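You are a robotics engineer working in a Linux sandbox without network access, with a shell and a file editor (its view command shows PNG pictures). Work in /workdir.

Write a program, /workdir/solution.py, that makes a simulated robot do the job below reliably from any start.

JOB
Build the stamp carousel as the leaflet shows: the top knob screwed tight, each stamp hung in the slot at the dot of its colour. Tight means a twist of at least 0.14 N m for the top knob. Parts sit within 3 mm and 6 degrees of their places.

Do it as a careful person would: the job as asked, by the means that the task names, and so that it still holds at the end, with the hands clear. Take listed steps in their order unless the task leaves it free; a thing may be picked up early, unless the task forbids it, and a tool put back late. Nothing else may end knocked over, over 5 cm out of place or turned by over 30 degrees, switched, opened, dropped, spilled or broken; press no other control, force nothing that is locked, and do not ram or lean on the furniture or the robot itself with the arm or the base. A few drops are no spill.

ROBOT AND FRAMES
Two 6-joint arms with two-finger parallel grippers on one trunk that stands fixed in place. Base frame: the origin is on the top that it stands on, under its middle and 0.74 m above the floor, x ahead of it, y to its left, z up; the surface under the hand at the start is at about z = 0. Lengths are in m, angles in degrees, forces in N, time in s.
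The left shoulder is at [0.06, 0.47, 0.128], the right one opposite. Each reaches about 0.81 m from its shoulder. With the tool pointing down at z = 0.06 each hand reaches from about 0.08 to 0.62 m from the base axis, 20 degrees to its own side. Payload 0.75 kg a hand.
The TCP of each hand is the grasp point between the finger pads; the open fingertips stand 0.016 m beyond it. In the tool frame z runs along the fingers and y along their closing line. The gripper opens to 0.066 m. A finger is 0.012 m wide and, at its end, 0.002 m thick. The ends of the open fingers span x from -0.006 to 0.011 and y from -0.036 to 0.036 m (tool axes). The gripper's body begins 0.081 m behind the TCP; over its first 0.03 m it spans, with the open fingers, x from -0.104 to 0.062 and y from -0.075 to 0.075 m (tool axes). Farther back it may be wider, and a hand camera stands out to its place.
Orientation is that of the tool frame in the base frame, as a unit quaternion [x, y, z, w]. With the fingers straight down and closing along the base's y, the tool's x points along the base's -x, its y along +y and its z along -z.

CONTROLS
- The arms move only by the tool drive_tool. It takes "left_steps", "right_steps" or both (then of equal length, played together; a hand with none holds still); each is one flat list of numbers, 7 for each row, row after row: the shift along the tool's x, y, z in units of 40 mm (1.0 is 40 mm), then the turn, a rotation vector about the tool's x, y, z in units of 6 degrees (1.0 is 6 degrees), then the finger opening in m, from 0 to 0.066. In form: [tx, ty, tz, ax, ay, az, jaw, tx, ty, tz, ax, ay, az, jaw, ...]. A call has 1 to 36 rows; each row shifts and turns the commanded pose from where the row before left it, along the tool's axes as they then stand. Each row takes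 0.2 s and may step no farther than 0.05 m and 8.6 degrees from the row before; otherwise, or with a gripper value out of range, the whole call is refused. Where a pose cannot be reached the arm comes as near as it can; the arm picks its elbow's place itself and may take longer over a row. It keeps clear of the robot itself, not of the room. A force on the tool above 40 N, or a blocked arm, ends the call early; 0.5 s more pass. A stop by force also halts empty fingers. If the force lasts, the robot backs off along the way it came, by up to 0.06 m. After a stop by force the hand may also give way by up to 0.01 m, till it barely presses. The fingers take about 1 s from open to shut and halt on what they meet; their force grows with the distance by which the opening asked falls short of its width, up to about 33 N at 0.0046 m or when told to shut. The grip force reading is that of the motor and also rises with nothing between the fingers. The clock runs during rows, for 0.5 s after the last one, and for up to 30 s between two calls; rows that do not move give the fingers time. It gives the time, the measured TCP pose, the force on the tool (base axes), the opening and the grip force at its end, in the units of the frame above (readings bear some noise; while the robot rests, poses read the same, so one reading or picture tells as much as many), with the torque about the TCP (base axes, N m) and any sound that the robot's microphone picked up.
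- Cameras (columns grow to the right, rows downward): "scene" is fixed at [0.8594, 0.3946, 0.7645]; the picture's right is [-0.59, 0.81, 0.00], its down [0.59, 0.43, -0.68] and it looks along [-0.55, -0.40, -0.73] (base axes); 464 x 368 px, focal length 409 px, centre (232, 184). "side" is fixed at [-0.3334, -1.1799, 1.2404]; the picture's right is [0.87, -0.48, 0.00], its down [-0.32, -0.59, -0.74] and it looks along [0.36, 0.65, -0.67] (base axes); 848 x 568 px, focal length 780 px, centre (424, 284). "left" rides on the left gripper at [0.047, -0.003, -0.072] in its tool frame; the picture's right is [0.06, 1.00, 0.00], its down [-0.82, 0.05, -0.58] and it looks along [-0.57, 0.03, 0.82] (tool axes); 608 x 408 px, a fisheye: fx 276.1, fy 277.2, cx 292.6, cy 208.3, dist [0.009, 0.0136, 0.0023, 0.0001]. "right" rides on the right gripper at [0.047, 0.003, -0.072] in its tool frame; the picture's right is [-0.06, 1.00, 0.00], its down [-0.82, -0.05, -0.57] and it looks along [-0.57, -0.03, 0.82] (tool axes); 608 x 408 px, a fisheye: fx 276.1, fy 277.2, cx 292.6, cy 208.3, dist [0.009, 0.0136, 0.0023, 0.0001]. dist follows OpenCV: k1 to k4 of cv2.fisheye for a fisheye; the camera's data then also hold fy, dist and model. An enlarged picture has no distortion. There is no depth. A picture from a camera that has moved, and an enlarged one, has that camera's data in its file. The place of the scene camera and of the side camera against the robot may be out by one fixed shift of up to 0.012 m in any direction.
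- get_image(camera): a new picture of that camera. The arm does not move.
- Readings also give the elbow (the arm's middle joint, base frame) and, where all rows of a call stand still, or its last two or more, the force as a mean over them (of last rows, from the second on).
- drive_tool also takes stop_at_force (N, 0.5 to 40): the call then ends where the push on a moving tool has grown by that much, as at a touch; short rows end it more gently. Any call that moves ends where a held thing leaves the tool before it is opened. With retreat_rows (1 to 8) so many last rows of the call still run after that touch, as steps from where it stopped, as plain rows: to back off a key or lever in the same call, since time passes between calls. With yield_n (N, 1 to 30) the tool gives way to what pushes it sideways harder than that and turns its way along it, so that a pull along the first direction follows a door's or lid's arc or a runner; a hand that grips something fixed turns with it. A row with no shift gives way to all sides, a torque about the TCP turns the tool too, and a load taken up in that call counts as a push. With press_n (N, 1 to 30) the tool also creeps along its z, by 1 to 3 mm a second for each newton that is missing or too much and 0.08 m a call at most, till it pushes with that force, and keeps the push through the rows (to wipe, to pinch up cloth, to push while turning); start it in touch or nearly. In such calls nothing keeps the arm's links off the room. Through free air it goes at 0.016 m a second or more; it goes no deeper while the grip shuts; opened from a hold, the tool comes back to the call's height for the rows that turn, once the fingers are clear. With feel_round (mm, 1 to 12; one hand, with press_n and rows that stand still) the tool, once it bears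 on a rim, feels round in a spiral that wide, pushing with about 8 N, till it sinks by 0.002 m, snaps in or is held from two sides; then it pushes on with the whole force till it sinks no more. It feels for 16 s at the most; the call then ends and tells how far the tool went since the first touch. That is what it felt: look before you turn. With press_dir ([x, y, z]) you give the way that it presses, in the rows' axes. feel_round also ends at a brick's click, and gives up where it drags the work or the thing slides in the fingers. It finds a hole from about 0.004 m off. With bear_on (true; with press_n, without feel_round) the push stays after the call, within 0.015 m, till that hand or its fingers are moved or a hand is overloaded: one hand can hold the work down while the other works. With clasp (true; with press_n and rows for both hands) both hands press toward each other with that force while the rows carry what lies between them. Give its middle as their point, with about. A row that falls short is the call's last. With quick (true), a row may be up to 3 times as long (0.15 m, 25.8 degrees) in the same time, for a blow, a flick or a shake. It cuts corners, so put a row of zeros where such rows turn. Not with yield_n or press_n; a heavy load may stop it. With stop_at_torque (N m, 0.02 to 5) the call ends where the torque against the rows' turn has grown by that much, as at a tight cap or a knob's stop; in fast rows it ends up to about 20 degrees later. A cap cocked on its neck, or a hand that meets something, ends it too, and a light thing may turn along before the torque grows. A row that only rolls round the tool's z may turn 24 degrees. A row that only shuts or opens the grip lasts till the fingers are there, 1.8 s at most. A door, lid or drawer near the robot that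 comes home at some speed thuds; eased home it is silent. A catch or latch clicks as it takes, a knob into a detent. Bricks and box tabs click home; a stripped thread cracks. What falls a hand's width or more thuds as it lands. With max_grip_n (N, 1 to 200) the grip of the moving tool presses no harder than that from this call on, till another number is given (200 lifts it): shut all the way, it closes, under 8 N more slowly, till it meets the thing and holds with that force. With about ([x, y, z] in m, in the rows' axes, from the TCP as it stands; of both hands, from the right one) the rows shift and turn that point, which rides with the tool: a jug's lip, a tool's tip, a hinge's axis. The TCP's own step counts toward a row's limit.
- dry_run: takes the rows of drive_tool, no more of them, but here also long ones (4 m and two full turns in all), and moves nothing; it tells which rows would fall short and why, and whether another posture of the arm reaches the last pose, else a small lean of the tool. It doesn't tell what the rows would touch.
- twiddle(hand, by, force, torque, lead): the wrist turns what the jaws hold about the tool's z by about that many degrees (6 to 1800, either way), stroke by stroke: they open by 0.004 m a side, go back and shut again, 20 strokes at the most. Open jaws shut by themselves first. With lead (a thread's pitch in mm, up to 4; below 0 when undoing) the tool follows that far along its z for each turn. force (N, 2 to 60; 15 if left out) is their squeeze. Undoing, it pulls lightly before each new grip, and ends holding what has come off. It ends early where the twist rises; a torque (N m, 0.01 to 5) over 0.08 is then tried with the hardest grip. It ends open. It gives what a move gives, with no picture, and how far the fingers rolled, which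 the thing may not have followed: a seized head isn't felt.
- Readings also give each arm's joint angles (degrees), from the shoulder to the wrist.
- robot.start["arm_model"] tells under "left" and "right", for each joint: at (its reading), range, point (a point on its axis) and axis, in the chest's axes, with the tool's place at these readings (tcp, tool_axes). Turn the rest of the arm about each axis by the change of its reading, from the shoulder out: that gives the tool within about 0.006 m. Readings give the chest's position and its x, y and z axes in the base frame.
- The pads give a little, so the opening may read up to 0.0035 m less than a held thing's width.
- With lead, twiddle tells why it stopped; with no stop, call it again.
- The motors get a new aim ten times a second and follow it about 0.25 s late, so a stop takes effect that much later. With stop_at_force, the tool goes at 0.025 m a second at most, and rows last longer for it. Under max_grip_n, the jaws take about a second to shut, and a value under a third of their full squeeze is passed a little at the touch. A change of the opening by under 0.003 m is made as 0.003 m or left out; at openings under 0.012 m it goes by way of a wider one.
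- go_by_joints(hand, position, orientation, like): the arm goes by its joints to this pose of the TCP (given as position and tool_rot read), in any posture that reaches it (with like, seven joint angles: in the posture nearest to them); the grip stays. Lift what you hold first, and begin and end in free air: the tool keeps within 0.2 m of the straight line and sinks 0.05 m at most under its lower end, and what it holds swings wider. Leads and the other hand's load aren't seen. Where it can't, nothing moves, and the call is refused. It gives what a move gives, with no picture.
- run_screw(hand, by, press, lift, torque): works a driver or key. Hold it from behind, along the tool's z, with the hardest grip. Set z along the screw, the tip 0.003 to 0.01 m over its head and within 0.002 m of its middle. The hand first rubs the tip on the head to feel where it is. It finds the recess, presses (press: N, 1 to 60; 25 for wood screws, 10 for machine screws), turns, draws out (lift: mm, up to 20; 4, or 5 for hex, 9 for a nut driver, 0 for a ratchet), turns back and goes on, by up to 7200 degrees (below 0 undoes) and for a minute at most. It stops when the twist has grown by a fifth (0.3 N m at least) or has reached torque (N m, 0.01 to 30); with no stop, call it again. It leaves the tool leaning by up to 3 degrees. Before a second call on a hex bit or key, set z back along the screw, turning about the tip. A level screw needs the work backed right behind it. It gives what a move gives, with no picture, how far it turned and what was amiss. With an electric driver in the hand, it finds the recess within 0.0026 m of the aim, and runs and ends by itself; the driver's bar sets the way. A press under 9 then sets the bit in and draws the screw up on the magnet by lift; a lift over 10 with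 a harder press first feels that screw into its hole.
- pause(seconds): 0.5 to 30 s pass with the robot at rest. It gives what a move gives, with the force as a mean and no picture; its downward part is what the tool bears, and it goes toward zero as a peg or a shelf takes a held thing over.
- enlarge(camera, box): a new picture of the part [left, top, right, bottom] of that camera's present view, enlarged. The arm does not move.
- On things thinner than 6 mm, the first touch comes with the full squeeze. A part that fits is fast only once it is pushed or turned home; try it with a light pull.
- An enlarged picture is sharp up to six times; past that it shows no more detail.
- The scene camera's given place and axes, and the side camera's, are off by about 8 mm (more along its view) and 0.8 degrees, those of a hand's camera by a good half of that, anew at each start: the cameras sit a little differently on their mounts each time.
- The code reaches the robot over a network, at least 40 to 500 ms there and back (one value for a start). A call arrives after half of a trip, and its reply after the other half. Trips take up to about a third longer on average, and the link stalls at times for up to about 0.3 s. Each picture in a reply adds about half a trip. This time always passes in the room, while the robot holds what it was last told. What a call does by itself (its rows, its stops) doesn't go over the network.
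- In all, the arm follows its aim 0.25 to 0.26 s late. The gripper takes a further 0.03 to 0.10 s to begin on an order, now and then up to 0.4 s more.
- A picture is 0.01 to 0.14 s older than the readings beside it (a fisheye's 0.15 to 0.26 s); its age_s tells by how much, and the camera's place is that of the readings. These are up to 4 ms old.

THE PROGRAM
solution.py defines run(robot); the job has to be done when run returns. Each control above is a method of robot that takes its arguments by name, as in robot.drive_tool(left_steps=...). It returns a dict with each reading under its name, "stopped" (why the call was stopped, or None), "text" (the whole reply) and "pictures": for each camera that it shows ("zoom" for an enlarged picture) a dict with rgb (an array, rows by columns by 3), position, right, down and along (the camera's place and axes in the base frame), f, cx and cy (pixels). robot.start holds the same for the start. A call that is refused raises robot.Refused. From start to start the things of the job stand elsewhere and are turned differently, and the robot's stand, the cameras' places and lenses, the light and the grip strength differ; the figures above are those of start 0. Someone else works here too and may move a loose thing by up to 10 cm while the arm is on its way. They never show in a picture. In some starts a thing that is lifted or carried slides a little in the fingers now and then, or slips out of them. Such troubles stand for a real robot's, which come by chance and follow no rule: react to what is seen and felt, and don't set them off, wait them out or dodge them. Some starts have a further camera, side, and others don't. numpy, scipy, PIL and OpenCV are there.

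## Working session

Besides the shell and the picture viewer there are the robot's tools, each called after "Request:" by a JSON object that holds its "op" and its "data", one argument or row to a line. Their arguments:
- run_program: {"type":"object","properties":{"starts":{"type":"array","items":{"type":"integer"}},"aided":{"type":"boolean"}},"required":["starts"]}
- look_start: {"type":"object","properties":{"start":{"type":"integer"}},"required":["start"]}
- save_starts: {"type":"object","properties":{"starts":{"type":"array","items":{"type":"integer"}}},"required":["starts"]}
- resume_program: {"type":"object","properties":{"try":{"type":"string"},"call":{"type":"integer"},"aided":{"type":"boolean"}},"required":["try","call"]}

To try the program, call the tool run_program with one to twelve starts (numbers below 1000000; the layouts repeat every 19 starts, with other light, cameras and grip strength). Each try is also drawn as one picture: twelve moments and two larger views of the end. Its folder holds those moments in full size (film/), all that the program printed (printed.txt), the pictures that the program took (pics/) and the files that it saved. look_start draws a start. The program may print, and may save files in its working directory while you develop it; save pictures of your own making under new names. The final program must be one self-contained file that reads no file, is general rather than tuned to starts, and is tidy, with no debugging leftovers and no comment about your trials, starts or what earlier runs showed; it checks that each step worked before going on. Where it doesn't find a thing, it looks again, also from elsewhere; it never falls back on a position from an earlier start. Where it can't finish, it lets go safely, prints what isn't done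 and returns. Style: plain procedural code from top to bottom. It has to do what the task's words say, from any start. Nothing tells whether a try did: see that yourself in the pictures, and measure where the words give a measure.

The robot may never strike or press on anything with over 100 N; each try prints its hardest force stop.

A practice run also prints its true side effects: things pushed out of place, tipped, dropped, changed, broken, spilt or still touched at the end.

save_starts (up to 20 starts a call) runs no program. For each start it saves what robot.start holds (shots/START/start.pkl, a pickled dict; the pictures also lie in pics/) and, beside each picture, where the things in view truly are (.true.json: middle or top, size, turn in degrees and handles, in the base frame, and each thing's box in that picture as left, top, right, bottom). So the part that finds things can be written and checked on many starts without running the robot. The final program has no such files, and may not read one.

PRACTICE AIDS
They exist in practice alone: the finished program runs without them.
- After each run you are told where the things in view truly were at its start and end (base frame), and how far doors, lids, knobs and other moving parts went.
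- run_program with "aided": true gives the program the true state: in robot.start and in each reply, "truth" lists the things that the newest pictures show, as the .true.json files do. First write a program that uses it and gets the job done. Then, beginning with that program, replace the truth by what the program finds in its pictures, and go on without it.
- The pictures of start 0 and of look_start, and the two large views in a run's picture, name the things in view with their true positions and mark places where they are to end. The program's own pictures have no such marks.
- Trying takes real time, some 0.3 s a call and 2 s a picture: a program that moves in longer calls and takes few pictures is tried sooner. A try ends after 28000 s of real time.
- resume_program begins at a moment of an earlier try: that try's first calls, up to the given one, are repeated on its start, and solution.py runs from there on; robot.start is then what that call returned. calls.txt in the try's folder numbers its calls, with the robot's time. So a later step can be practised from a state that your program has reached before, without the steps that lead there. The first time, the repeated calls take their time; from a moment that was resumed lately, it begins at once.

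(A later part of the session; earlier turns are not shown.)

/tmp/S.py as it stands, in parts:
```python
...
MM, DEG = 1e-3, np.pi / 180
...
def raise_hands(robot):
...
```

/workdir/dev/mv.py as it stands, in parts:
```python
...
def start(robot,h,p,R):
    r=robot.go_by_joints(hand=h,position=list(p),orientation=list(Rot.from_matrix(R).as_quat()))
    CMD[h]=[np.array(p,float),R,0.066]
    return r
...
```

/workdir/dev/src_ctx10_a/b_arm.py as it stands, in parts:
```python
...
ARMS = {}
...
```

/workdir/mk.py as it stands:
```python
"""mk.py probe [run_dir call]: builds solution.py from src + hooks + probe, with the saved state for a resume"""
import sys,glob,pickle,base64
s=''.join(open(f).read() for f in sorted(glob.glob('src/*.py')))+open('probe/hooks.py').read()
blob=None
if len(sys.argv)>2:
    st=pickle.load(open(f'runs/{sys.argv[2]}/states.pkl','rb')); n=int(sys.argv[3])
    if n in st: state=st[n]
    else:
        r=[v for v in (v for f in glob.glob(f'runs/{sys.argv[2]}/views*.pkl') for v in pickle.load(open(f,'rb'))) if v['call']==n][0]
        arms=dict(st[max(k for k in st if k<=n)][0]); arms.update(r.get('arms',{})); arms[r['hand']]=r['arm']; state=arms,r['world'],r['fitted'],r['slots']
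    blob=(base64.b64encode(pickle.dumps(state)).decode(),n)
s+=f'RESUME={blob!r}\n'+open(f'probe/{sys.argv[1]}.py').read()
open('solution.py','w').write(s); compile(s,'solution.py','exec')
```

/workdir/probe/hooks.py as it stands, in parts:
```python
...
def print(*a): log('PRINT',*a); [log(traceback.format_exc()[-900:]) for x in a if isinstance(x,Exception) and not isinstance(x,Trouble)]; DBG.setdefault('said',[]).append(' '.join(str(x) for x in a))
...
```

View /tmp/a.png

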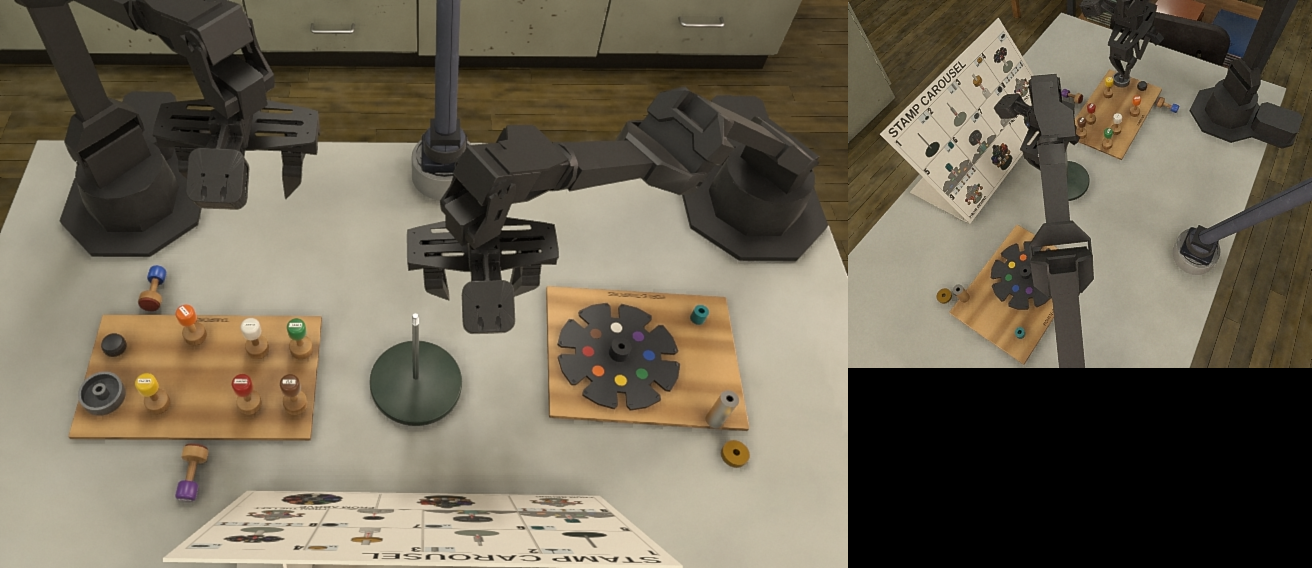

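```bash
cd /workdir && cat probe/hooks.py | head -80; sed -n 1,60p src/b_arm.py; cat > probe/p10.py <<'E'
class Loud:
    def __init__(s,r): s.r=r; s.start=r.start
    def __getattr__(s,n):
        def f(**k):
            rep=getattr(s.r,n)(**k)
            print('==',n,{a:(len(b)//7 if a.endswith('steps') else b) for a,b in k.items()}); print(rep['stopped'],rep['clock'],rep['left_position'],rep['left_tool_rot'],rep['left_joint angles'],rep['left_wrist_force'])
            print('   order',(ARMS['left'].get('order',0)/DEG), ARMS['left']['aim'][:3,3])
            return rep
        return f
def run(robot):
    print(robot.start['left_position'],robot.start['left_joint angles'])
    try: raise_hands(Loud(robot))
    except Exception as e: print(e)
E
python mk.py p10
```

```text
import pickle, time, traceback
DBG=dict(views=[],n=0,truth=None,verbose=True,states={})
_mv=make_view
def make_view(hand,picture):
    v=_mv(hand,picture); a=ARMS[hand]; DBG['view']=v
    DBG['views'].append(dict(hand=hand,pic=dict(picture,rgb=cv2.imencode('.jpg',picture['rgb'],[cv2.IMWRITE_JPEG_QUALITY,96,cv2.IMWRITE_JPEG_SAMPLING_FACTOR,cv2.IMWRITE_JPEG_SAMPLING_FACTOR_444])[1]),arm={k:(x.copy() if hasattr(x,'copy') else x) for k,x in a.items()},arms={h:dict(b) for h,b in ARMS.items()},world=dict(WORLD),fitted=list(FITTED),slots=dict(SLOTS),call=DBG['n'],truth=DBG['truth']))
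    return v
class Spy:
    def __init__(s,r): s.r=r; s.start=r.start; s.Refused=r.Refused
    def __getattr__(s,k):
        def f(**kw):
            DBG['n']+=1; out=getattr(s.r,k)(**kw)
            if 'left_position' in out: DBG['last']=out
            if out.get('truth'): DBG['truth']=out['truth']
            if out.get('stopped'): log('STOPPED',k,out['stopped'][:150])
            if 'feel_round' in kw or k in('twiddle','go_by_joints') and DBG.get('job'):
                log(k,'t=%.0f'%out['clock'],[l for l in out['text'].split('\n') if not l.startswith(('left_','right_','chest','clock','stopped')) and 'joints allow' not in l],force(kw.get('hand') or ('left' if 'left_steps' in kw else 'right')))
            for l in out['text'].split('\n'):
                head=''.join(c for c in l[:24] if c.isalpha())[:14]
                if any(w in l.lower() for w in ('sound','heard','thud','crack','click','microphone')): log('SOUND',l[:120])
                elif (head not in SEEN or 'out of reach' in l) and not l.startswith(('left_','right_','chest','clock')): SEEN.add(head); log('TEXT',l[:120])
            return out
        return f
LOG=[]; T0=time.time(); SEEN=set()
def log(*a): LOG.append('%d '%DBG['n']+' '.join(str(x) for x in a))
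def mark(tag):
    import copy; DBG['states'][DBG['n']]=copy.deepcopy((ARMS,WORLD,FITTED,SLOTS)); log('=====',tag,'t=%.0f'%DBG.get('last',{}).get('clock',0),'cpu=%.0f wall=%.0f'%(time.process_time(),time.time()-T0))
def dump():
    [pickle.dump(DBG['views'][k:k+100],open('views%d.pkl'%(k//100),'wb')) for k in range(0,len(DBG['views']),100)]; pickle.dump(DBG['states'],open('states.pkl','wb')); open('log.txt','w').write('\n'.join(LOG)+'\n')
def fmt(v,n=1): return '['+' '.join(f'{x:.{n}f}' for x in v)+']'
def d6(d): return fmt(d[:3]/MM)+fmt(d[3:]/DEG)
def tru(word): return [(t['centre'],t['tilt'],t['yaw']) for t in DBG['truth'] or [] if word in t['name']]
def force(h): r=DBG['last']; return fmt(r[h+'_wrist_force'],0)+f" w{r[h+'_gripper_width']*1e3:.1f} g{r[h+'_finger_force']:.0f}"
def wrap(fname,after=None,before=None):
    orig=globals()[fname]
    def f(*a,**k):
        pre=before(*a,**k) if before else None
        out=orig(*a,**k)
        if after: after(out,pre,*a,**k)
        return out
    globals()[fname]=f
wrap('slide',lambda out,pre,robot,h,goal,*a,**k: log('  slide',h[0],fmt(goal[:3,3]/MM,0),'short',d6(out),force(h)))
wrap('measure_load',lambda out,pre,robot,h: log('  load',ARMS[h]['load'],d6(np.r_[ARMS[h]['held'][:3,3]-pre[:3,3],difference(pre,ARMS[h]['held'])[3:]]),out,'sup %.2f'%edge_support(dict(DBG['view'],camera=ARMS[h]['mount']),ARMS[h]['load'],ARMS[h]['held'])[0]),lambda robot,h: ARMS[h]['held'])
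wrap('edge_support',lambda out,*a,**k: DBG.update(sup=out[0]))
wrap('refine',lambda out,pre,name,guess,views: len(views)==1 and DBG.get('job') and log('  refine',name,'q %.2f'%out[0],fmt((middle(name,out[1])-middle(name,guess))/MM) if kind(name) in SECTIONS else '',fmt(np.cross(guess[:3,2],out[1][:3,2])/DEG)))
wrap('locate_carousel',lambda out,pre,*a: log('  carousel',None if out is None else fmt((out[:3,3]-pre[:3,3])/MM)+' tilt'+fmt(out[:2,2]/DEG)+' yaw %.1f'%(difference(pre,out)[5]/DEG),'sup %.2f'%DBG['sup']),lambda *a: WORLD[base_part()])
wrap('find_rod',lambda out,pre,*a: log('  rod',fmt(out/MM),'moved',fmt((out-pre[:3,3]-EZ*ROD_TIP)/MM),'sup %.2f'%DBG['sup']),lambda *a: WORLD['foot'])
wrap('best_shove',lambda out,pre,name: log(' SHOVE',name,fmt(middle(name,WORLD[name])/MM,0),fmt(WORLD[name][:3,2],2),None if out is None else (out[0],fmt(out[1][:3,3]/MM,0),fmt(out[2][:3,3]/MM,0),fmt(out[1][:3,2],2))))
wrap('next_carry',lambda out,pre,name: out[0] is None or log(' carry',name,out[0][:2],'lean %.0f'%(out[0][2]/DEG),'from',fmt(middle(name,WORLD[name])/MM,0),fmt(WORLD[name][:3,2],2),'rest',None if out[2] is None else fmt(middle(name,out[2])/MM,0)+fmt(out[2][:3,2],2)))
wrap('survey',lambda out,*a: (DBG.update(job=True),log('survey missing',[n for n in SEARCH_ORDER if n not in WORLD],[int(v) for v in SLOTS.values()])))
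def restore(blob,n):
    import base64
    a,w,f,s=pickle.loads(base64.b64decode(blob)); ARMS.update(a); [b.setdefault('support',1) for b in a.values()]; WORLD.update(w); FITTED.extend(f); SLOTS.update(s); DBG.update(n=n,job=True)
wrap('set_jaw',lambda out,pre,robot,h,o,**k: log('  jaw %.0f'%(o/MM),force(h)))
wrap('roll',lambda out,pre,robot,h,angle,*a,**k: log('  roll %.0f'%(angle/DEG),'q6 %.0f'%(ARMS[h]['q'][5]/DEG),'tz %.2f'%out[h+'_torque'][2],force(h)))
wrap('find_knob',lambda out,pre,*a: log('  knob',fmt(WORLD['knob'][:3,3]/MM),'sup %.2f'%DBG['sup'],tru('knob'),tru('foot')))
def finish(e=None):
    if e is not None: log(repr(e) if isinstance(e,Trouble) else traceback.format_exc()[-900:]); _print(repr(e))
    mark('end'); dump(); _print(' | '.join(DBG.get('said',[]))[:600])
_print=print
def print(*a): log('PRINT',*a); [log(traceback.format_exc()[-900:]) for x in a if isinstance(x,Exception) and not isinstance(x,Trouble)]; DBG.setdefault('said',[]).append(' '.join(str(x) for x in a))
wrap('carry_out',lambda *a: None,lambda robot,name: mark(name))
wrap('note_part',lambda out,pre,name,views: log('  noted',name,name in FITTED,DBG.get('miss'),'sup %.2f'%DBG['sup']))
wrap('seen_on_carousel',lambda out,pre,name,views: DBG.update(miss=None if out is None else fmt((apply(out,EZ*HEAD_UNDERSIDE*(name in STAMPS))-apply(place_of(name),EZ*HEAD_UNDERSIDE*(name in STAMPS)))@place_of(name)[:3,:3]/MM)))
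wrap('review',lambda out,pre,*a: log('  review',out,'missing',[n for n in SEARCH_ORDER if n not in WORLD]))
wrap('next_turn',lambda out,pre,h,name,held,*a: a or log(' turn',name,out[1],'@%.0f'%(np.arctan2(*place_of(out[1])[1::-1,0])/DEG),'%+.0f'%(out[2]/DEG)))
wrap('look_in_slot',lambda out,pre,robot,h,slot: log('  in slot',fmt((inverse(place_of(slot))@frame_of(ARMS[h]['load'])@pose(EZ*HEAD_UNDERSIDE))[:3,3]/MM-[0,0,44]),'slip',fmt((ARMS[h]['held']-pre)[:3,3]/MM)),lambda robot,h,slot: ARMS[h]['held'])
_travel=travel
def travel(robot,hand,goal):
    p=route(hand,goal)
    if p is None: log('NOROUTE',fmt(goal[:3,3]/MM,0)); pickle.dump((ARMS,WORLD,FITTED,SLOTS,hand,goal),open('fail%d.pkl'%DBG['n'],'wb'))
    run_path(robot,hand,p,True)
# ---------------------------------------------------------------- arms

UPPER_ARM, FOREARM, WRIST_TO_TCP = np.array([0.0595, 0.0, 0.3]), 0.3, 0.1998
JOINT_LOW = np.array([-170, -98, 10, -110, 10, -170]) * DEG
JOINT_HIGH = np.array([170, 66, 168, 110, 122, 170]) * DEG
FRICTION_LAG = np.array([0.12, 0.6, 0.35, 0.17, 0.28, 0.08]) * DEG
OPEN = 0.066
ARMS = {}


def shoulder(hand):
    return np.array([0.06, 0.47 * SIDE[hand], 0.128])


def other_hand(hand):
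    return 'left' if hand == 'right' else 'right'


def links(hand, q):
    """Frames of the upper arm, the forearm and the tool of an ideal arm."""
    s = SIDE[hand]
    upper = pose(shoulder(hand)) @ turn(-s * q[0] * EZ) @ turn(q[1] * EY)
    fore = upper @ pose(UPPER_ARM) @ turn((q[2] - np.pi / 2) * EY)
    wrist = fore @ pose(FOREARM * EX) @ turn(-s * q[3] * EX) @ turn(q[4] * EY) @ turn(-s * q[5] * EX)
    return upper, fore, wrist @ pose(WRIST_TO_TCP * EX) @ turn(np.pi / 2 * EY)


def ideal_joints(hand, tool):
    """Joint angles of an ideal arm for a tool pose, or None if it is too far away."""
    s = SIDE[hand]
    x, y, z = tool[:3, 3] - WRIST_TO_TCP * tool[:3, 2] - shoulder(hand)
    reach, upper = np.sqrt(x * x + y * y + z * z), np.linalg.norm(UPPER_ARM)
    if not 0.05 < reach < upper + FOREARM:
        return None
    at_shoulder = np.arccos((upper ** 2 + reach ** 2 - FOREARM ** 2) / (2 * upper * reach))
    at_elbow = np.arccos((upper ** 2 + FOREARM ** 2 - reach ** 2) / (2 * upper * FOREARM))
    crook, heading = np.arctan2(UPPER_ARM[0], UPPER_ARM[2]), np.arctan2(y, x)
    lift = np.arctan2(np.hypot(x, y), z) - at_shoulder - crook
    bend = np.pi - at_elbow + crook
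    m = (turn((np.pi / 2 - lift - bend) * EY) @ turn(-heading * EZ) @ tool @ turn(-np.pi / 2 * EY))
    return np.array([-s * heading, lift, bend, -s * np.arctan2(m[1, 0], -m[2, 0]),
                     np.arccos(np.clip(m[0, 0], -1, 1)), -s * np.arctan2(m[0, 1], m[0, 2])])


def stand(errors):
    return nudge(np.eye(4), errors[6:12])


def true_tool(hand, q, errors=None):
    """Where the tool is at these readings; errors are six joint offsets and the stand's misplacement."""
    errors = ARMS[hand]['errors'] if errors is None else errors
    return stand(errors) @ links(hand, q + errors[:6])[2]


def joints_for(hand, tool):
    """The readings at which the tool truly has this pose, or None if it is out of reach."""
    errors = ARMS[hand]['errors']
    q = ideal_joints(hand, inverse(stand(errors)) @ tool)
    if q is None or np.any(q - errors[:6] < JOINT_LOW) or np.any(q - errors[:6] > JOINT_HIGH):
        return None
```

Request:
{"op": "run_program", "data": {
  "starts": [247],
  "aided": true
}}

```text
start 247: the program ran to its end; ended at 11 s after 5 calls; force stops 0; side effects: none; picture: runs/046_start247/film.png
truly, at the start (base frame, m): carousel foot middle [0.365, -0.04, 0.083], turned -90.0 degrees; chrome column middle [0.417, 0.337, 0.038], turned -154.0 degrees; brass bearing middle [0.461, 0.354, 0.005], turned -52.0 degrees; slotted plate middle [0.325, 0.228, 0.02], turned -94.0 degrees; teal collar middle [0.266, 0.345, 0.018], turned -94.0 degrees; clip dish middle [0.389, -0.438, 0.018], turned -134.0 degrees; round stamp middle [0.4, -0.25, 0.04], turned -90.0 degrees; round stamp middle [0.3, -0.336, 0.04], turned 42.0 degrees; round stamp middle [0.4, -0.366, 0.04], turned -90.0 degrees; round stamp middle [0.32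, -0.192, 0.04], turned -90.0 degrees; round stamp middle [0.223, -0.407, 0.013], turned -67.0 degrees; round stamp middle [0.493, -0.308, 0.013], turned 87.0 degrees; round stamp middle [0.32, -0.25, 0.04], turned -90.0 degrees; round stamp middle [0.4, -0.192, 0.04], turned -90.0 degrees; top knob middle [0.32, -0.438, 0.019], turned 0.0 degrees; leaflet middle [0.609, -0.03, 0.133], turned -91.0 degrees
truly, at the end (base frame, m): carousel foot middle [0.365, -0.04, 0.083], turned -90.0 degrees; chrome column middle [0.417, 0.337, 0.038], turned -154.0 degrees; brass bearing middle [0.461, 0.354, 0.005], turned -52.0 degrees; slotted plate middle [0.325, 0.228, 0.02], turned -94.0 degrees; teal collar middle [0.266, 0.345, 0.018], turned -94.0 degrees; clip dish middle [0.389, -0.438, 0.018], turned -134.0 degrees; round stamp middle [0.4, -0.25, 0.04], turned -90.0 degrees; round stamp middle [0.3, -0.336, 0.04], turned 42.0 degrees; round stamp middle [0.4, -0.366, 0.04], turned -90.0 degrees; round stamp middle [0.32, -0.192, 0.04], turned -90.0 degrees; round stamp middle [0.223, -0.407, 0.013], turned -67.0 degrees; round stamp middle [0.493, -0.308, 0.013], turned 87.0 degrees; round stamp middle [0.32, -0.25, 0.04], turned -90.0 degrees; round stamp middle [0.4, -0.192, 0.04], turned -90.0 degrees; top knob middle [0.32, -0.438, 0.019], turned 0.0 degrees; stamp board middle [0.355, -0.32, 0.004], turned -90.0 degrees
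```

```bash
cd /workdir && sed -i 's/print(/_print(/g' probe/p10.py && python mk.py p10
```

```text
(no output)
```

Request:
{"op": "run_program", "data": {
  "starts": [247],
  "aided": true
}}

```text
start 247: the program ran to its end; ended at 11 s after 5 calls; force stops 0; side effects: none; picture: runs/047_start247/film.png
truly, at the start (base frame, m): carousel foot middle [0.365, -0.04, 0.083], turned -90.0 degrees; chrome column middle [0.417, 0.337, 0.038], turned -154.0 degrees; brass bearing middle [0.461, 0.354, 0.005], turned -52.0 degrees; slotted plate middle [0.325, 0.228, 0.02], turned -94.0 degrees; teal collar middle [0.266, 0.345, 0.018], turned -94.0 degrees; clip dish middle [0.389, -0.438, 0.018], turned -134.0 degrees; round stamp middle [0.4, -0.25, 0.04], turned -90.0 degrees; round stamp middle [0.3, -0.336, 0.04], turned 42.0 degrees; round stamp middle [0.4, -0.366, 0.04], turned -90.0 degrees; round stamp middle [0.32, -0.192, 0.04], turned -90.0 degrees; round stamp middle [0.223, -0.407, 0.013], turned -67.0 degrees; round stamp middle [0.493, -0.308, 0.013], turned 87.0 degrees; round stamp middle [0.32, -0.25, 0.04], turned -90.0 degrees; round stamp middle [0.4, -0.192, 0.04], turned -90.0 degrees; top knob middle [0.32, -0.438, 0.019], turned 0.0 degrees; leaflet middle [0.609, -0.03, 0.133], turned -91.0 degrees
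truly, at the end (base frame, m): carousel foot middle [0.365, -0.04, 0.083], turned -90.0 degrees; chrome column middle [0.417, 0.337, 0.038], turned -154.0 degrees; brass bearing middle [0.461, 0.354, 0.005], turned -52.0 degrees; slotted plate middle [0.325, 0.228, 0.02], turned -94.0 degrees; teal collar middle [0.266, 0.345, 0.018], turned -94.0 degrees; clip dish middle [0.389, -0.438, 0.018], turned -134.0 degrees; round stamp middle [0.4, -0.25, 0.04], turned -90.0 degrees; round stamp middle [0.3, -0.336, 0.04], turned 42.0 degrees; round stamp middle [0.4, -0.366, 0.04], turned -90.0 degrees; round stamp middle [0.32, -0.192, 0.04], turned -90.0 degrees; round stamp middle [0.223, -0.407, 0.013], turned -67.0 degrees; round stamp middle [0.493, -0.308, 0.013], turned 87.0 degrees; round stamp middle [0.32, -0.25, 0.04], turned -90.0 degrees; round stamp middle [0.4, -0.192, 0.04], turned -90.0 degrees; top knob middle [0.32, -0.438, 0.019], turned 0.0 degrees; stamp board middle [0.355, -0.32, 0.004], turned -90.0 degrees
[0.3524, 0.0244, 0.2008] [56.7, 52.9, 0.0, 9.6, 0.2, 119.9, 56.4]
== drive_tool {'left_steps': 4}
stopped in row 4 (left hand): the arm was blocked; the commanded pose is now the measured one 2.0 [0.3409, 0.0406, 0.2456] [0.003, 1.0, 0.001, -0.003] [56.7, 51.7, 0.0, 1.9, 0.3, 126.7, 56.6] [3.6, -6.1, 5.6]
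   order 0.0 [0.29753763 0.10800694 0.3       ]
== go_by_joints {'hand': 'left', 'position': [0.33963799509577103, 0.04276407979588242, 0.25676145264958095], 'orientation': [0.0024591342078799337, 0.9999397294690615, -0.009911955587213734, 0.004030288417059548], 'like': [56.7, 50.64729041748085, 0.0, 1.4499999999999997, 0.3, 126.7, 56.6]}
None 3.2 [0.3403, 0.0418, 0.2504] [0.003, 1.0, -0.003, 0.0] [56.7, 50.9, 0.0, 2.4, 0.3, 126.5, 56.6] [5.0, -8.5, 7.9]
   order [ 56.7         50.64729042   1.45         0.3        126.7
  56.6       ] [0.339638   0.04276408 0.25676145]
== drive_tool {'right_steps': 3}
None 4.4 [0.3402, 0.0418, 0.2501] [0.003, 1.0, -0.003, -0.001] [56.7, 51.2, 0.0, 2.0, 0.3, 126.7, 56.6] [5.3, -9.1, 8.4]
   order [ 56.7         50.64729042   1.45         0.3        126.7
  56.6       ] [0.339638   0.04276408 0.25676145]
== go_by_joints {'hand': 'right', 'position': [0.2251877780339254, -0.27876099200928783, 0.30541630293938665], 'orientation': [-0.0018349744732197187, 0.9999815898757187, 0.004414741643780907, 0.003736687641647623], 'like': [49.17403935985984, -18.795333288684727, 0.0, 94.50905866620634, 0.008166516181139161, 103.62353933733905, 48.96573259409755]}
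None 5.3 [0.3402, 0.0418, 0.2501] [0.003, 1.0, -0.003, -0.001] [56.7, 51.2, 0.0, 2.0, 0.3, 126.7, 56.6] [5.9, -7.8, 9.2]
   order [ 56.7         50.64729042   1.45         0.3        126.7
  56.6       ] [0.339638   0.04276408 0.25676145]
== drive_tool {'left_steps': 21}
stopped in row 21 (left hand): the arm was blocked; the commanded pose is now the measured one 10.7 [0.4302, 0.1781, 0.3614] [0.086, 0.99, -0.074, 0.089] [37.6, 38.7, 0.0, 1.1, 2.2, 127.1, 29.1] [-5.3, 2.2, -6.7]
   order [ 10.66429787 -26.24344822  98.6410327   -0.14086218 106.18417557
  -9.29570213] [0.26804188 0.43130436 0.31437185]
stopped in row 21 (left hand): the arm was blocked; the commanded pose is now the measured one
```

View /workdir/runs/045_start240/film.png

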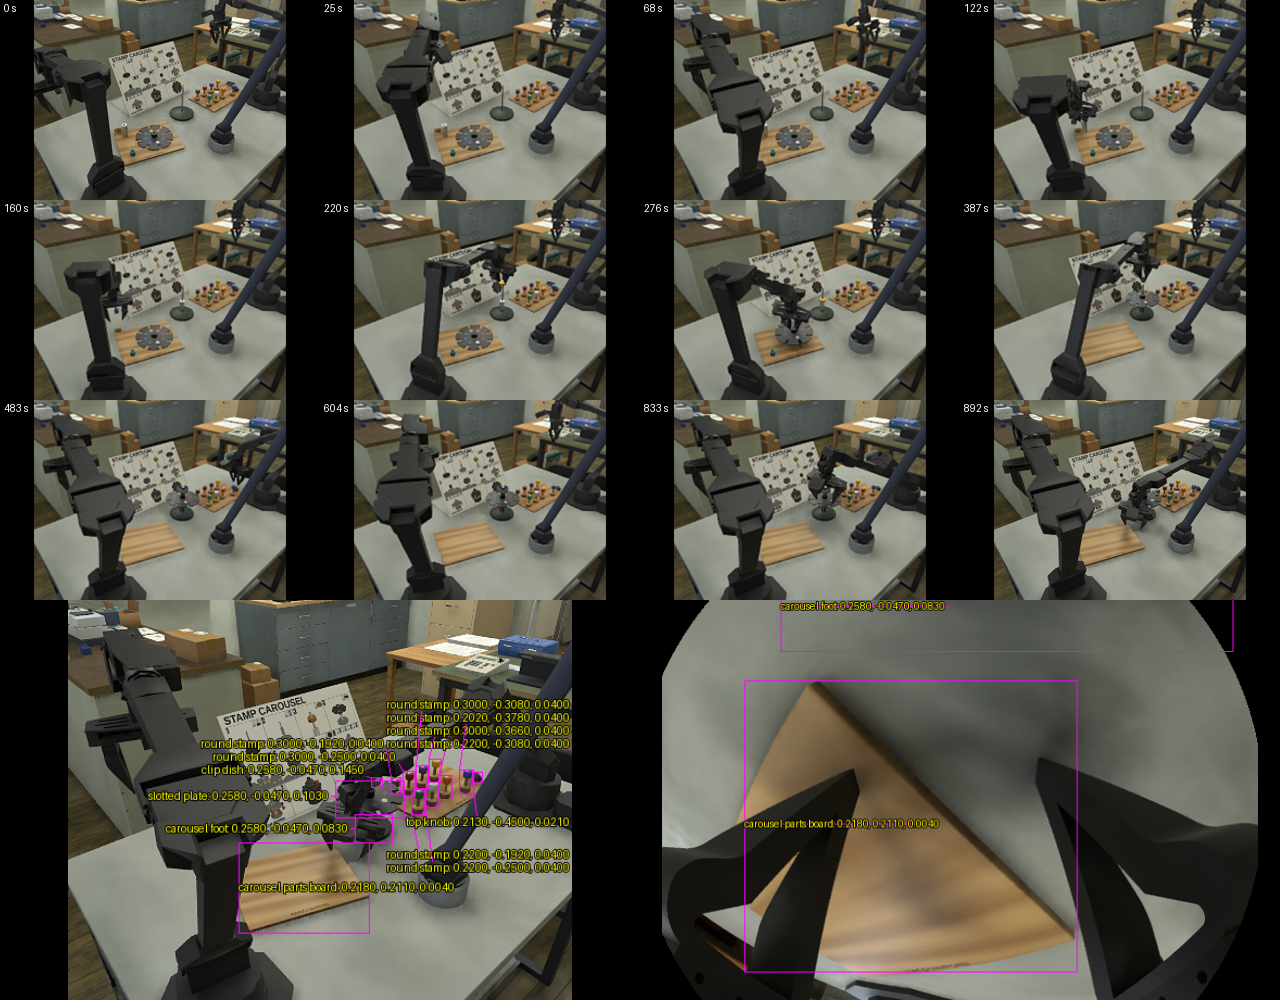

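```bash
cd /workdir && awk '{printf "%s:%s:%s ", $1,$2,substr($4,1,3)}' runs/045_start240/calls.txt | cut -d' ' -f170-460 | fold -w 200; echo; ls runs/045_start240/pics | grep png | tr '\n' ' ' | sed 's/.png//g' | fold -w 200; cat src/k_handle.py
```

```text
170:290.2:dri 171:292.0:dri 172:292.1:get 173:294.0:dri 174:294.1:get 175:303.4:dri 176:304.2:go_ 177:304.3:get 178:306.6:dri 179:308.4:dri 180:308.5:get 181:311.1:go_ 182:316.2:dri 183:316.2:enl 184:
318.3:dri 185:318.4:enl 186:324.9:dri 187:328.9:dri 188:329.0:get 189:332.3:dri 190:332.4:get 191:335.9:dri 192:335.9:get 193:339.8:dri 194:339.9:get 195:347.8:dri 196:348.8:dri 197:348.9:get 198:352.
7:dri 199:352.8:get 200:358.3:dri 201:362.2:go_ 202:366.7:dri 203:366.8:enl 204:368.9:dri 205:368.9:enl 206:370.4:dri 207:371.6:dri 208:373.0:dri 209:374.8:dri 210:374.9:enl 211:380.7:dri 212:380.8:en
l 213:383.8:dri 214:383.9:enl 215:386.7:dri 216:386.8:enl 217:388.1:dri 218:389.2:dri 219:390.4:dri 220:392.2:dri 221:392.3:enl 222:394.2:dri 223:394.3:enl 224:397.3:dri 225:397.4:enl 226:399.0:dri 22
7:400.8:dri 228:400.9:get 229:401.1:enl 230:407.5:dri 231:408.3:go_ 232:416.2:dri 233:417.2:dri 234:417.2:enl 235:419.8:dri 236:419.9:enl 237:421.8:dri 238:423.2:dri 239:424.8:dri 240:426.6:dri 241:42
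6.6:enl 242:434.8:dri 243:436.6:dri 244:436.7:enl 245:439.8:dri 246:439.9:enl 247:442.7:dri 248:442.8:enl 249:444.2:dri 250:445.4:dri 251:447.2:dri 252:447.3:enl 253:449.4:dri 254:449.5:enl 255:455.4:
dri 256:456.2:go_ 257:456.2:enl 258:458.3:dri 259:460.1:dri 260:460.2:get 261:460.5:enl 262:461.9:go_ 263:467.5:dri 264:467.6:enl 265:469.8:dri 266:469.8:enl 267:471.2:dri 268:472.2:dri 269:473.4:dri 
270:474.6:dri 271:476.0:dri 272:477.6:dri 273:479.1:dri 274:480.9:dri 275:482.6:dri 276:488.1:dri 277:492.6:dri 278:492.6:get 279:495.7:dri 280:495.8:get 281:499.5:dri 282:499.6:get 283:503.9:dri 284:
504.0:get 285:511.9:dri 286:513.1:dri 287:513.2:get 288:517.1:dri 289:517.1:get 290:522.9:dri 291:528.1:go_ 292:533.9:dri 293:534.0:enl 294:536.0:dri 295:536.1:enl 296:537.2:dri 297:538.2:dri 298:539.
4:dri 299:540.6:dri 300:541.8:dri 301:543.6:dri 302:545.4:dri 303:547.2:dri 304:552.9:dri 305:556.9:dri 306:557.0:get 307:560.3:dri 308:560.3:get 309:563.8:dri 310:563.9:get 311:566.0:dri 312:566.1:ge
t 313:570.0:dri 314:570.1:get 315:578.0:dri 316:579.0:dri 317:579.1:get 318:583.0:dri 319:583.0:get 320:586.8:dri 321:590.4:dri 322:590.5:get 323:593.7:dri 324:593.8:get 325:597.3:dri 326:597.4:get 32
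7:599.5:dri 328:599.5:get 329:603.6:dri 330:603.7:get 331:611.6:dri 332:612.4:dri 333:612.5:get 334:616.4:dri 335:616.5:get 336:620.2:dri 337:629.0:go_ 338:632.4:dri 339:632.5:enl 340:633.8:dri 341:63
3.9:enl 342:637.4:dri 343:644.7:dri 344:648.9:dri 345:649.0:get 346:652.1:dri 347:652.1:get 348:655.8:dri 349:655.9:get 350:658.4:dri 351:658.5:get 352:662.4:dri 353:662.5:get 354:670.4:dri 355:672.2:
dri 356:672.3:get 357:676.0:dri 358:676.1:get 359:681.4:dri 360:685.3:dri 361:685.3:get 362:688.6:dri 363:688.7:get 364:692.2:dri 365:692.2:get 366:694.3:dri 367:694.4:get 368:698.5:dri 369:698.6:get 
370:706.5:dri 371:707.5:dri 372:707.5:get 373:711.4:dri 374:711.5:get 375:716.2:dri 376:720.4:go_ 377:723.2:dri 378:723.3:enl 379:726.7:dri 380:726.8:enl 381:730.5:dri 382:737.9:dri 383:741.7:dri 384:
741.8:get 385:742.7:dri 386:742.8:get 387:743.7:dri 388:743.8:get 389:744.7:dri 390:745.7:dri 391:745.8:get 392:750.0:dri 393:750.1:get 394:751.0:dri 395:751.1:get 396:752.5:dri 397:753.4:dri 398:754.
2:dri 399:758.2:dri 400:758.3:get 401:761.6:dri 402:761.7:get 403:765.2:dri 404:765.2:get 405:769.1:dri 406:769.2:get 407:777.1:dri 408:778.1:dri 409:778.2:get 410:782.1:dri 411:782.2:get 412:787.7:dr
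i 413:797.0:dri 414:803.3:dri 415:803.3:get 416:807.4:dri 417:807.5:get 418:813.0:dri 419:813.1:get 420:819.2:dri 421:819.3:get 422:825.7:dri 423:825.8:get 424:833.2:dri 425:834.0:dri 426:834.1:get 42
7:835.6:dri 428:836.8:dri 429:836.9:get 430:837.9:dri 431:838.7:dri 432:839.6:dri 433:840.6:dri 434:844.2:dri 435:844.3:get 436:847.6:dri 437:847.7:get 438:851.2:dri 439:851.2:get 440:853.3:dri 441:85
3.4:get 442:857.5:dri 443:857.6:get 444:865.5:dri 445:866.2:dri 446:866.3:get 447:870.2:dri 448:870.3:get 449:874.0:dri 450:890.3:dri 451:891.6:dri 

000_left 000_right 000_scene 000_side 010_left 012_left 015_left 017_left 020_left 024_left 026_left 031_right 033_right 036_right 038_right 041_right 045_right 047_right 053_zoom 056_zoom 062_zoom 06
4_zoom 067_zoom 069_zoom 075_zoom 077_zoom 080_zoom 083_left 084_zoom 088_zoom 090_zoom 096_zoom 098_zoom 100_zoom 103_zoom 110_zoom 118_zoom 123_zoom 130_zoom 138_zoom 146_zoom 153_zoom 161_zoom 166_
zoom 169_zoom 172_zoom 174_zoom 178_left 179_zoom 182_left 184_left 190_left 192_zoom 194_zoom 196_left 201_left 203_left 206_left 210_left 213_zoom 215_zoom 219_left 221_left 223_left 225_left 229_le
ft 231_left 236_zoom 238_zoom 243_zoom 245_zoom 247_zoom 250_zoom 255_zoom 257_zoom 259_zoom 262_left 263_zoom 269_zoom 271_zoom 276_zoom 280_zoom 282_zoom 284_zoom 288_zoom 290_zoom 293_zoom 297_righ
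t 298_zoom 301_zoom 303_zoom 316_right 318_right 320_right 322_right 326_right 328_right 332_zoom 334_zoom 346_right 348_right 350_right 352_right 355_right 358_right 360_right 363_left 365_left 367_l
eft 369_left 372_left 375_left 377_left 381_zoom 383_zoom 389_right 391_right 393_right 395_right 397_right 401_right 403_right 406_left 408_left 410_left 412_left 414_left 417_left 420_left 424_zoom 
426_zoom 431_right 433_right 435_right 438_right 441_right 443_right 448_left 450_left 452_left 454_left 457_left 459_left 465_right 467_right 469_right 471_right 473_right 477_right 480_right 486_lef
t 488_left 490_left 492_left 494_left 497_left 499_left # ---------------------------------------------------------------- taking and setting down

def look_at(robot, hand, name, frame):
    if name in ('foot', 'plate'):
        return look(robot, hand)
    radius, height = SECTIONS[kind(name)].max(0)
    return look_closely(robot, hand, middle(name, frame), 1.15 * np.hypot(radius, height / 2) + 0.008)


def find_again(robot, hand, name):
    """Looks at a thing from near by and notes where it is."""
    view = look_at(robot, hand, name, WORLD[name])
    if name in STAMPS and is_on_carousel(name):
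        frame = fit('head', WORLD[name], [view], (4, 4, 2), 0.3, WIDE)
        found = recognised(name, frame, [view], 'head')
    else:
        merit, frame = refine(name, WORLD[name], [view])
        edges = quality(None, frame, [view], name)
        found = merit > 0.35 or edges > 0.68
        if edges < 0.6 and name not in PERCHES:
            leaning = tumbled(name, WORLD[name], [view])
            if quality(None, leaning, [view], name) > max(0.6, edges + 0.15) and quality(name, leaning, [view]) > 0.32:
                found, frame = True, settled(name, leaning)
        if not found:
            merit, frame = find(plan_of([view], middle(name, WORLD[name])[:2] + [[-0.06], [0.06]]), name)
            found = merit > 0.5
    if not found:
        del WORLD[name]
        raise Trouble('the %s is not where it was' % title(name))
    WORLD[name] = frame


def approach(robot, hand, name, tool):
    """Brings the open fingers round a thing, looking at it on the way. Tells whether it lies as it seemed to."""
    travel(robot, hand, tool @ pose(-EZ * STAND_OFF))
    for distance in (0.024, 0.008):
        before = WORLD[name]
        find_again(robot, hand, name)
        shift, tilt = middle(name, WORLD[name]) - middle(name, before), np.cross(before[:3, 2], WORLD[name][:3, 2])
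        centre = pose(middle(name, before))
        moved = nudge(centre, np.r_[shift, tilt]) @ inverse(centre) @ tool
        as_it_seemed = np.linalg.norm(shift) < 0.007 and WORLD[name][:3, 2] @ before[:3, 2] > 0.985
        if not as_it_seemed or joints_for(hand, moved) is None:
            slide(robot, hand, tool @ pose(-EZ * STAND_OFF), 0.025)
            return False
        tool = moved
        slide(robot, hand, tool @ pose(-EZ * distance))
    settle(robot, hand, tool, 1.5 * MM)
    return True


def still_held(hand):
    arm = ARMS[hand]
    return abs(arm['width'] + 2 * MM - 2 * GRIPS[arm['part']][1]) < 4 * MM


def slips(hand):
    """Poses in the tool's frame to which the load may have slid or turned between the pads."""
    arm = ARMS[hand]
    pads = pose(apply(arm['held'], EZ * GRIPS[arm['part']][0]))
    spins = (0, -8, 8, -16, 16, 23) if arm['load'] == 'plate' else (0,)
    tips = (0,) if arm['load'] == 'plate' else (0, -9, 9, -20, 20)
    return [pose(shift) @ pads @ turn(EY * tip * DEG) @ inverse(pads) @ arm['held'] @ turn(EZ * spin * DEG)
            for shift in np.array([(0, 0, 0), (0, 0, 5), (5, 0, 0), (-5, 0, 0)]) * MM for tip in tips for spin in spins]


def load_view(robot, hand):
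    """A picture of the load, placed in the tool's frame."""
    name = ARMS[hand]['load']
    if not still_held(hand):
        raise Trouble('the %s is not in the fingers' % title(name))
    return dict(look_at(robot, hand, name, frame_of(name)), camera=ARMS[hand]['mount'])


def measure_load(robot, hand):
    """Measures how the thing sits in the fingers, and tells whether it could be made out."""
    arm, view = ARMS[hand], load_view(robot, hand)

    def fitted(start):
        frame = fit(arm['load'], start, [view], (2, 0.7, 2), (2, 4, 4), (*NARROW, 0.5))
        return edge_support(view, arm['load'], frame)[0], evidence(arm['load'], frame, [view]), frame

    support, explained, held = fitted(arm['held'])
    if support < 0.75:
        better = [slip for slip in map(fitted, slips(hand)) if slip[0] > support + 0.13 and slip[1] > 1.1 * explained]
        support, explained, held = max(better, key=lambda slip: slip[0] * slip[1], default=(support, explained, held))
    if support > 0.35:
        arm['held'] = held
    return support > 0.35


def check_load(robot, hand):
    if not measure_load(robot, hand):
        raise Trouble('the %s sits badly in the fingers' % title(ARMS[hand]['load']))


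def make_ready(robot, hand, opening):
    """Makes this the working hand, with the other one out of its way."""
    park(robot, other_hand(hand))
    synchronise(robot, hand)
    ARMS[hand].update(jaw=opening, busy=True)
    ARMS[other_hand(hand)]['busy'] = False


def grasp(robot, name, grip, tool):
    """Takes hold of a thing, unless it turns out to lie otherwise than it seemed. Tells whether it did."""
    hand, part, _ = grip
    arm = ARMS[hand]
    arm['part'] = part
    make_ready(robot, hand, opening_for(part))
    if not approach(robot, hand, name, tool):
        return False
    held = inverse(tool_now(hand)) @ WORLD[name]
    set_jaw(robot, hand, 0.0)
    arm.update(load=name, source=WORLD.pop(name), held=pose(-EY * apply(held, EZ * GRIPS[part][0])) @ held)
    if not still_held(hand):
        let_go(robot, hand)
        raise Trouble('the fingers missed the ' + title(name))
    return True


def grasp_from_above(robot, name, most_lean):
    """Takes a part that is on the carousel, and returns the hand."""
    ways = ways_to_hold(name, WORLD[name], [EZ * 0.008])
    grip = cheapest(ways, {grip: way for grip, way in ways.items() if abs(grip[2]) <= most_lean})[1]
    if grip is None or not grasp(robot, name, grip, ways[grip][1]):
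        raise Trouble('the %s cannot be taken where it is' % title(name))
    return grip[0]


def back_off(robot, hand):
    set_jaw(robot, hand, opening_for(ARMS[hand]['part']))
    slide(robot, hand, tool_now(hand) @ pose(-EZ * STAND_OFF), 0.025)


def let_go(robot, hand):
    arm = ARMS[hand]
    WORLD[arm['load']] = frame_of(arm['load'])
    arm.update(load=None, way_out=None)
    back_off(robot, hand)


def aligned(hand, tool, frame):
    """The pose nearest to this one in which the tool holds its load along the frame's axis, at its origin."""
    load = tool @ ARMS[hand]['held']
    return pose(frame[:3, 3]) @ turn(np.cross(load[:3, 2], frame[:3, 2])) @ pose(-load[:3, 3]) @ tool


def put_down(robot, hand, rest):
    arm = ARMS[hand]
    tool = best_pose(hand, arm['load'], arm['part'], rest, arm['held'])[1]
    if tool is None:
        raise Trouble('the %s cannot be put down in this grip' % title(arm['load']))
    travel(robot, hand, pose(LIFT) @ tool)
    measure_load(robot, hand)
    tool = aligned(hand, tool, rest)
    slide(robot, hand, pose(EZ * 0.005) @ tool)
    slide(robot, hand, pose(-EZ * 0.7 * MM) @ tool, learn=False)
    let_go(robot, hand)


def shove(robot, name):
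    """Pushes a thing that no grip reaches into the open, with the fingertips."""
    way = None if is_on_carousel(name) else best_shove(name)
    if way is None:
        return
    hand, start, end = way
    make_ready(robot, hand, SHOVE_JAW)
    travel(robot, hand, start @ pose(-EZ * STAND_OFF))
    settle(robot, hand, start, 2 * MM)
    feel_along(robot, hand, end)
    slide(robot, hand, tool_now(hand) @ pose(-EZ * STAND_OFF))


def bring(robot, name):
    """Takes the part, by as many new grips as it needs, and returns the hand that holds it ready."""
    for _ in range(8):
        grip, tool, rest = next_carry(name)
        if grip is None:
            shove(robot, name)
            del WORLD[name]
            raise Trouble('no grip reached the ' + title(name))
        hand = grip[0]
        if grasp(robot, name, grip, tool):
            slide(robot, hand, pose(LIFT) @ tool_now(hand))
            check_load(robot, hand)
            if rest is None:
                return hand
            put_down(robot, hand, rest)
    raise Trouble('the %s does not come into a good grip' % title(name))
```

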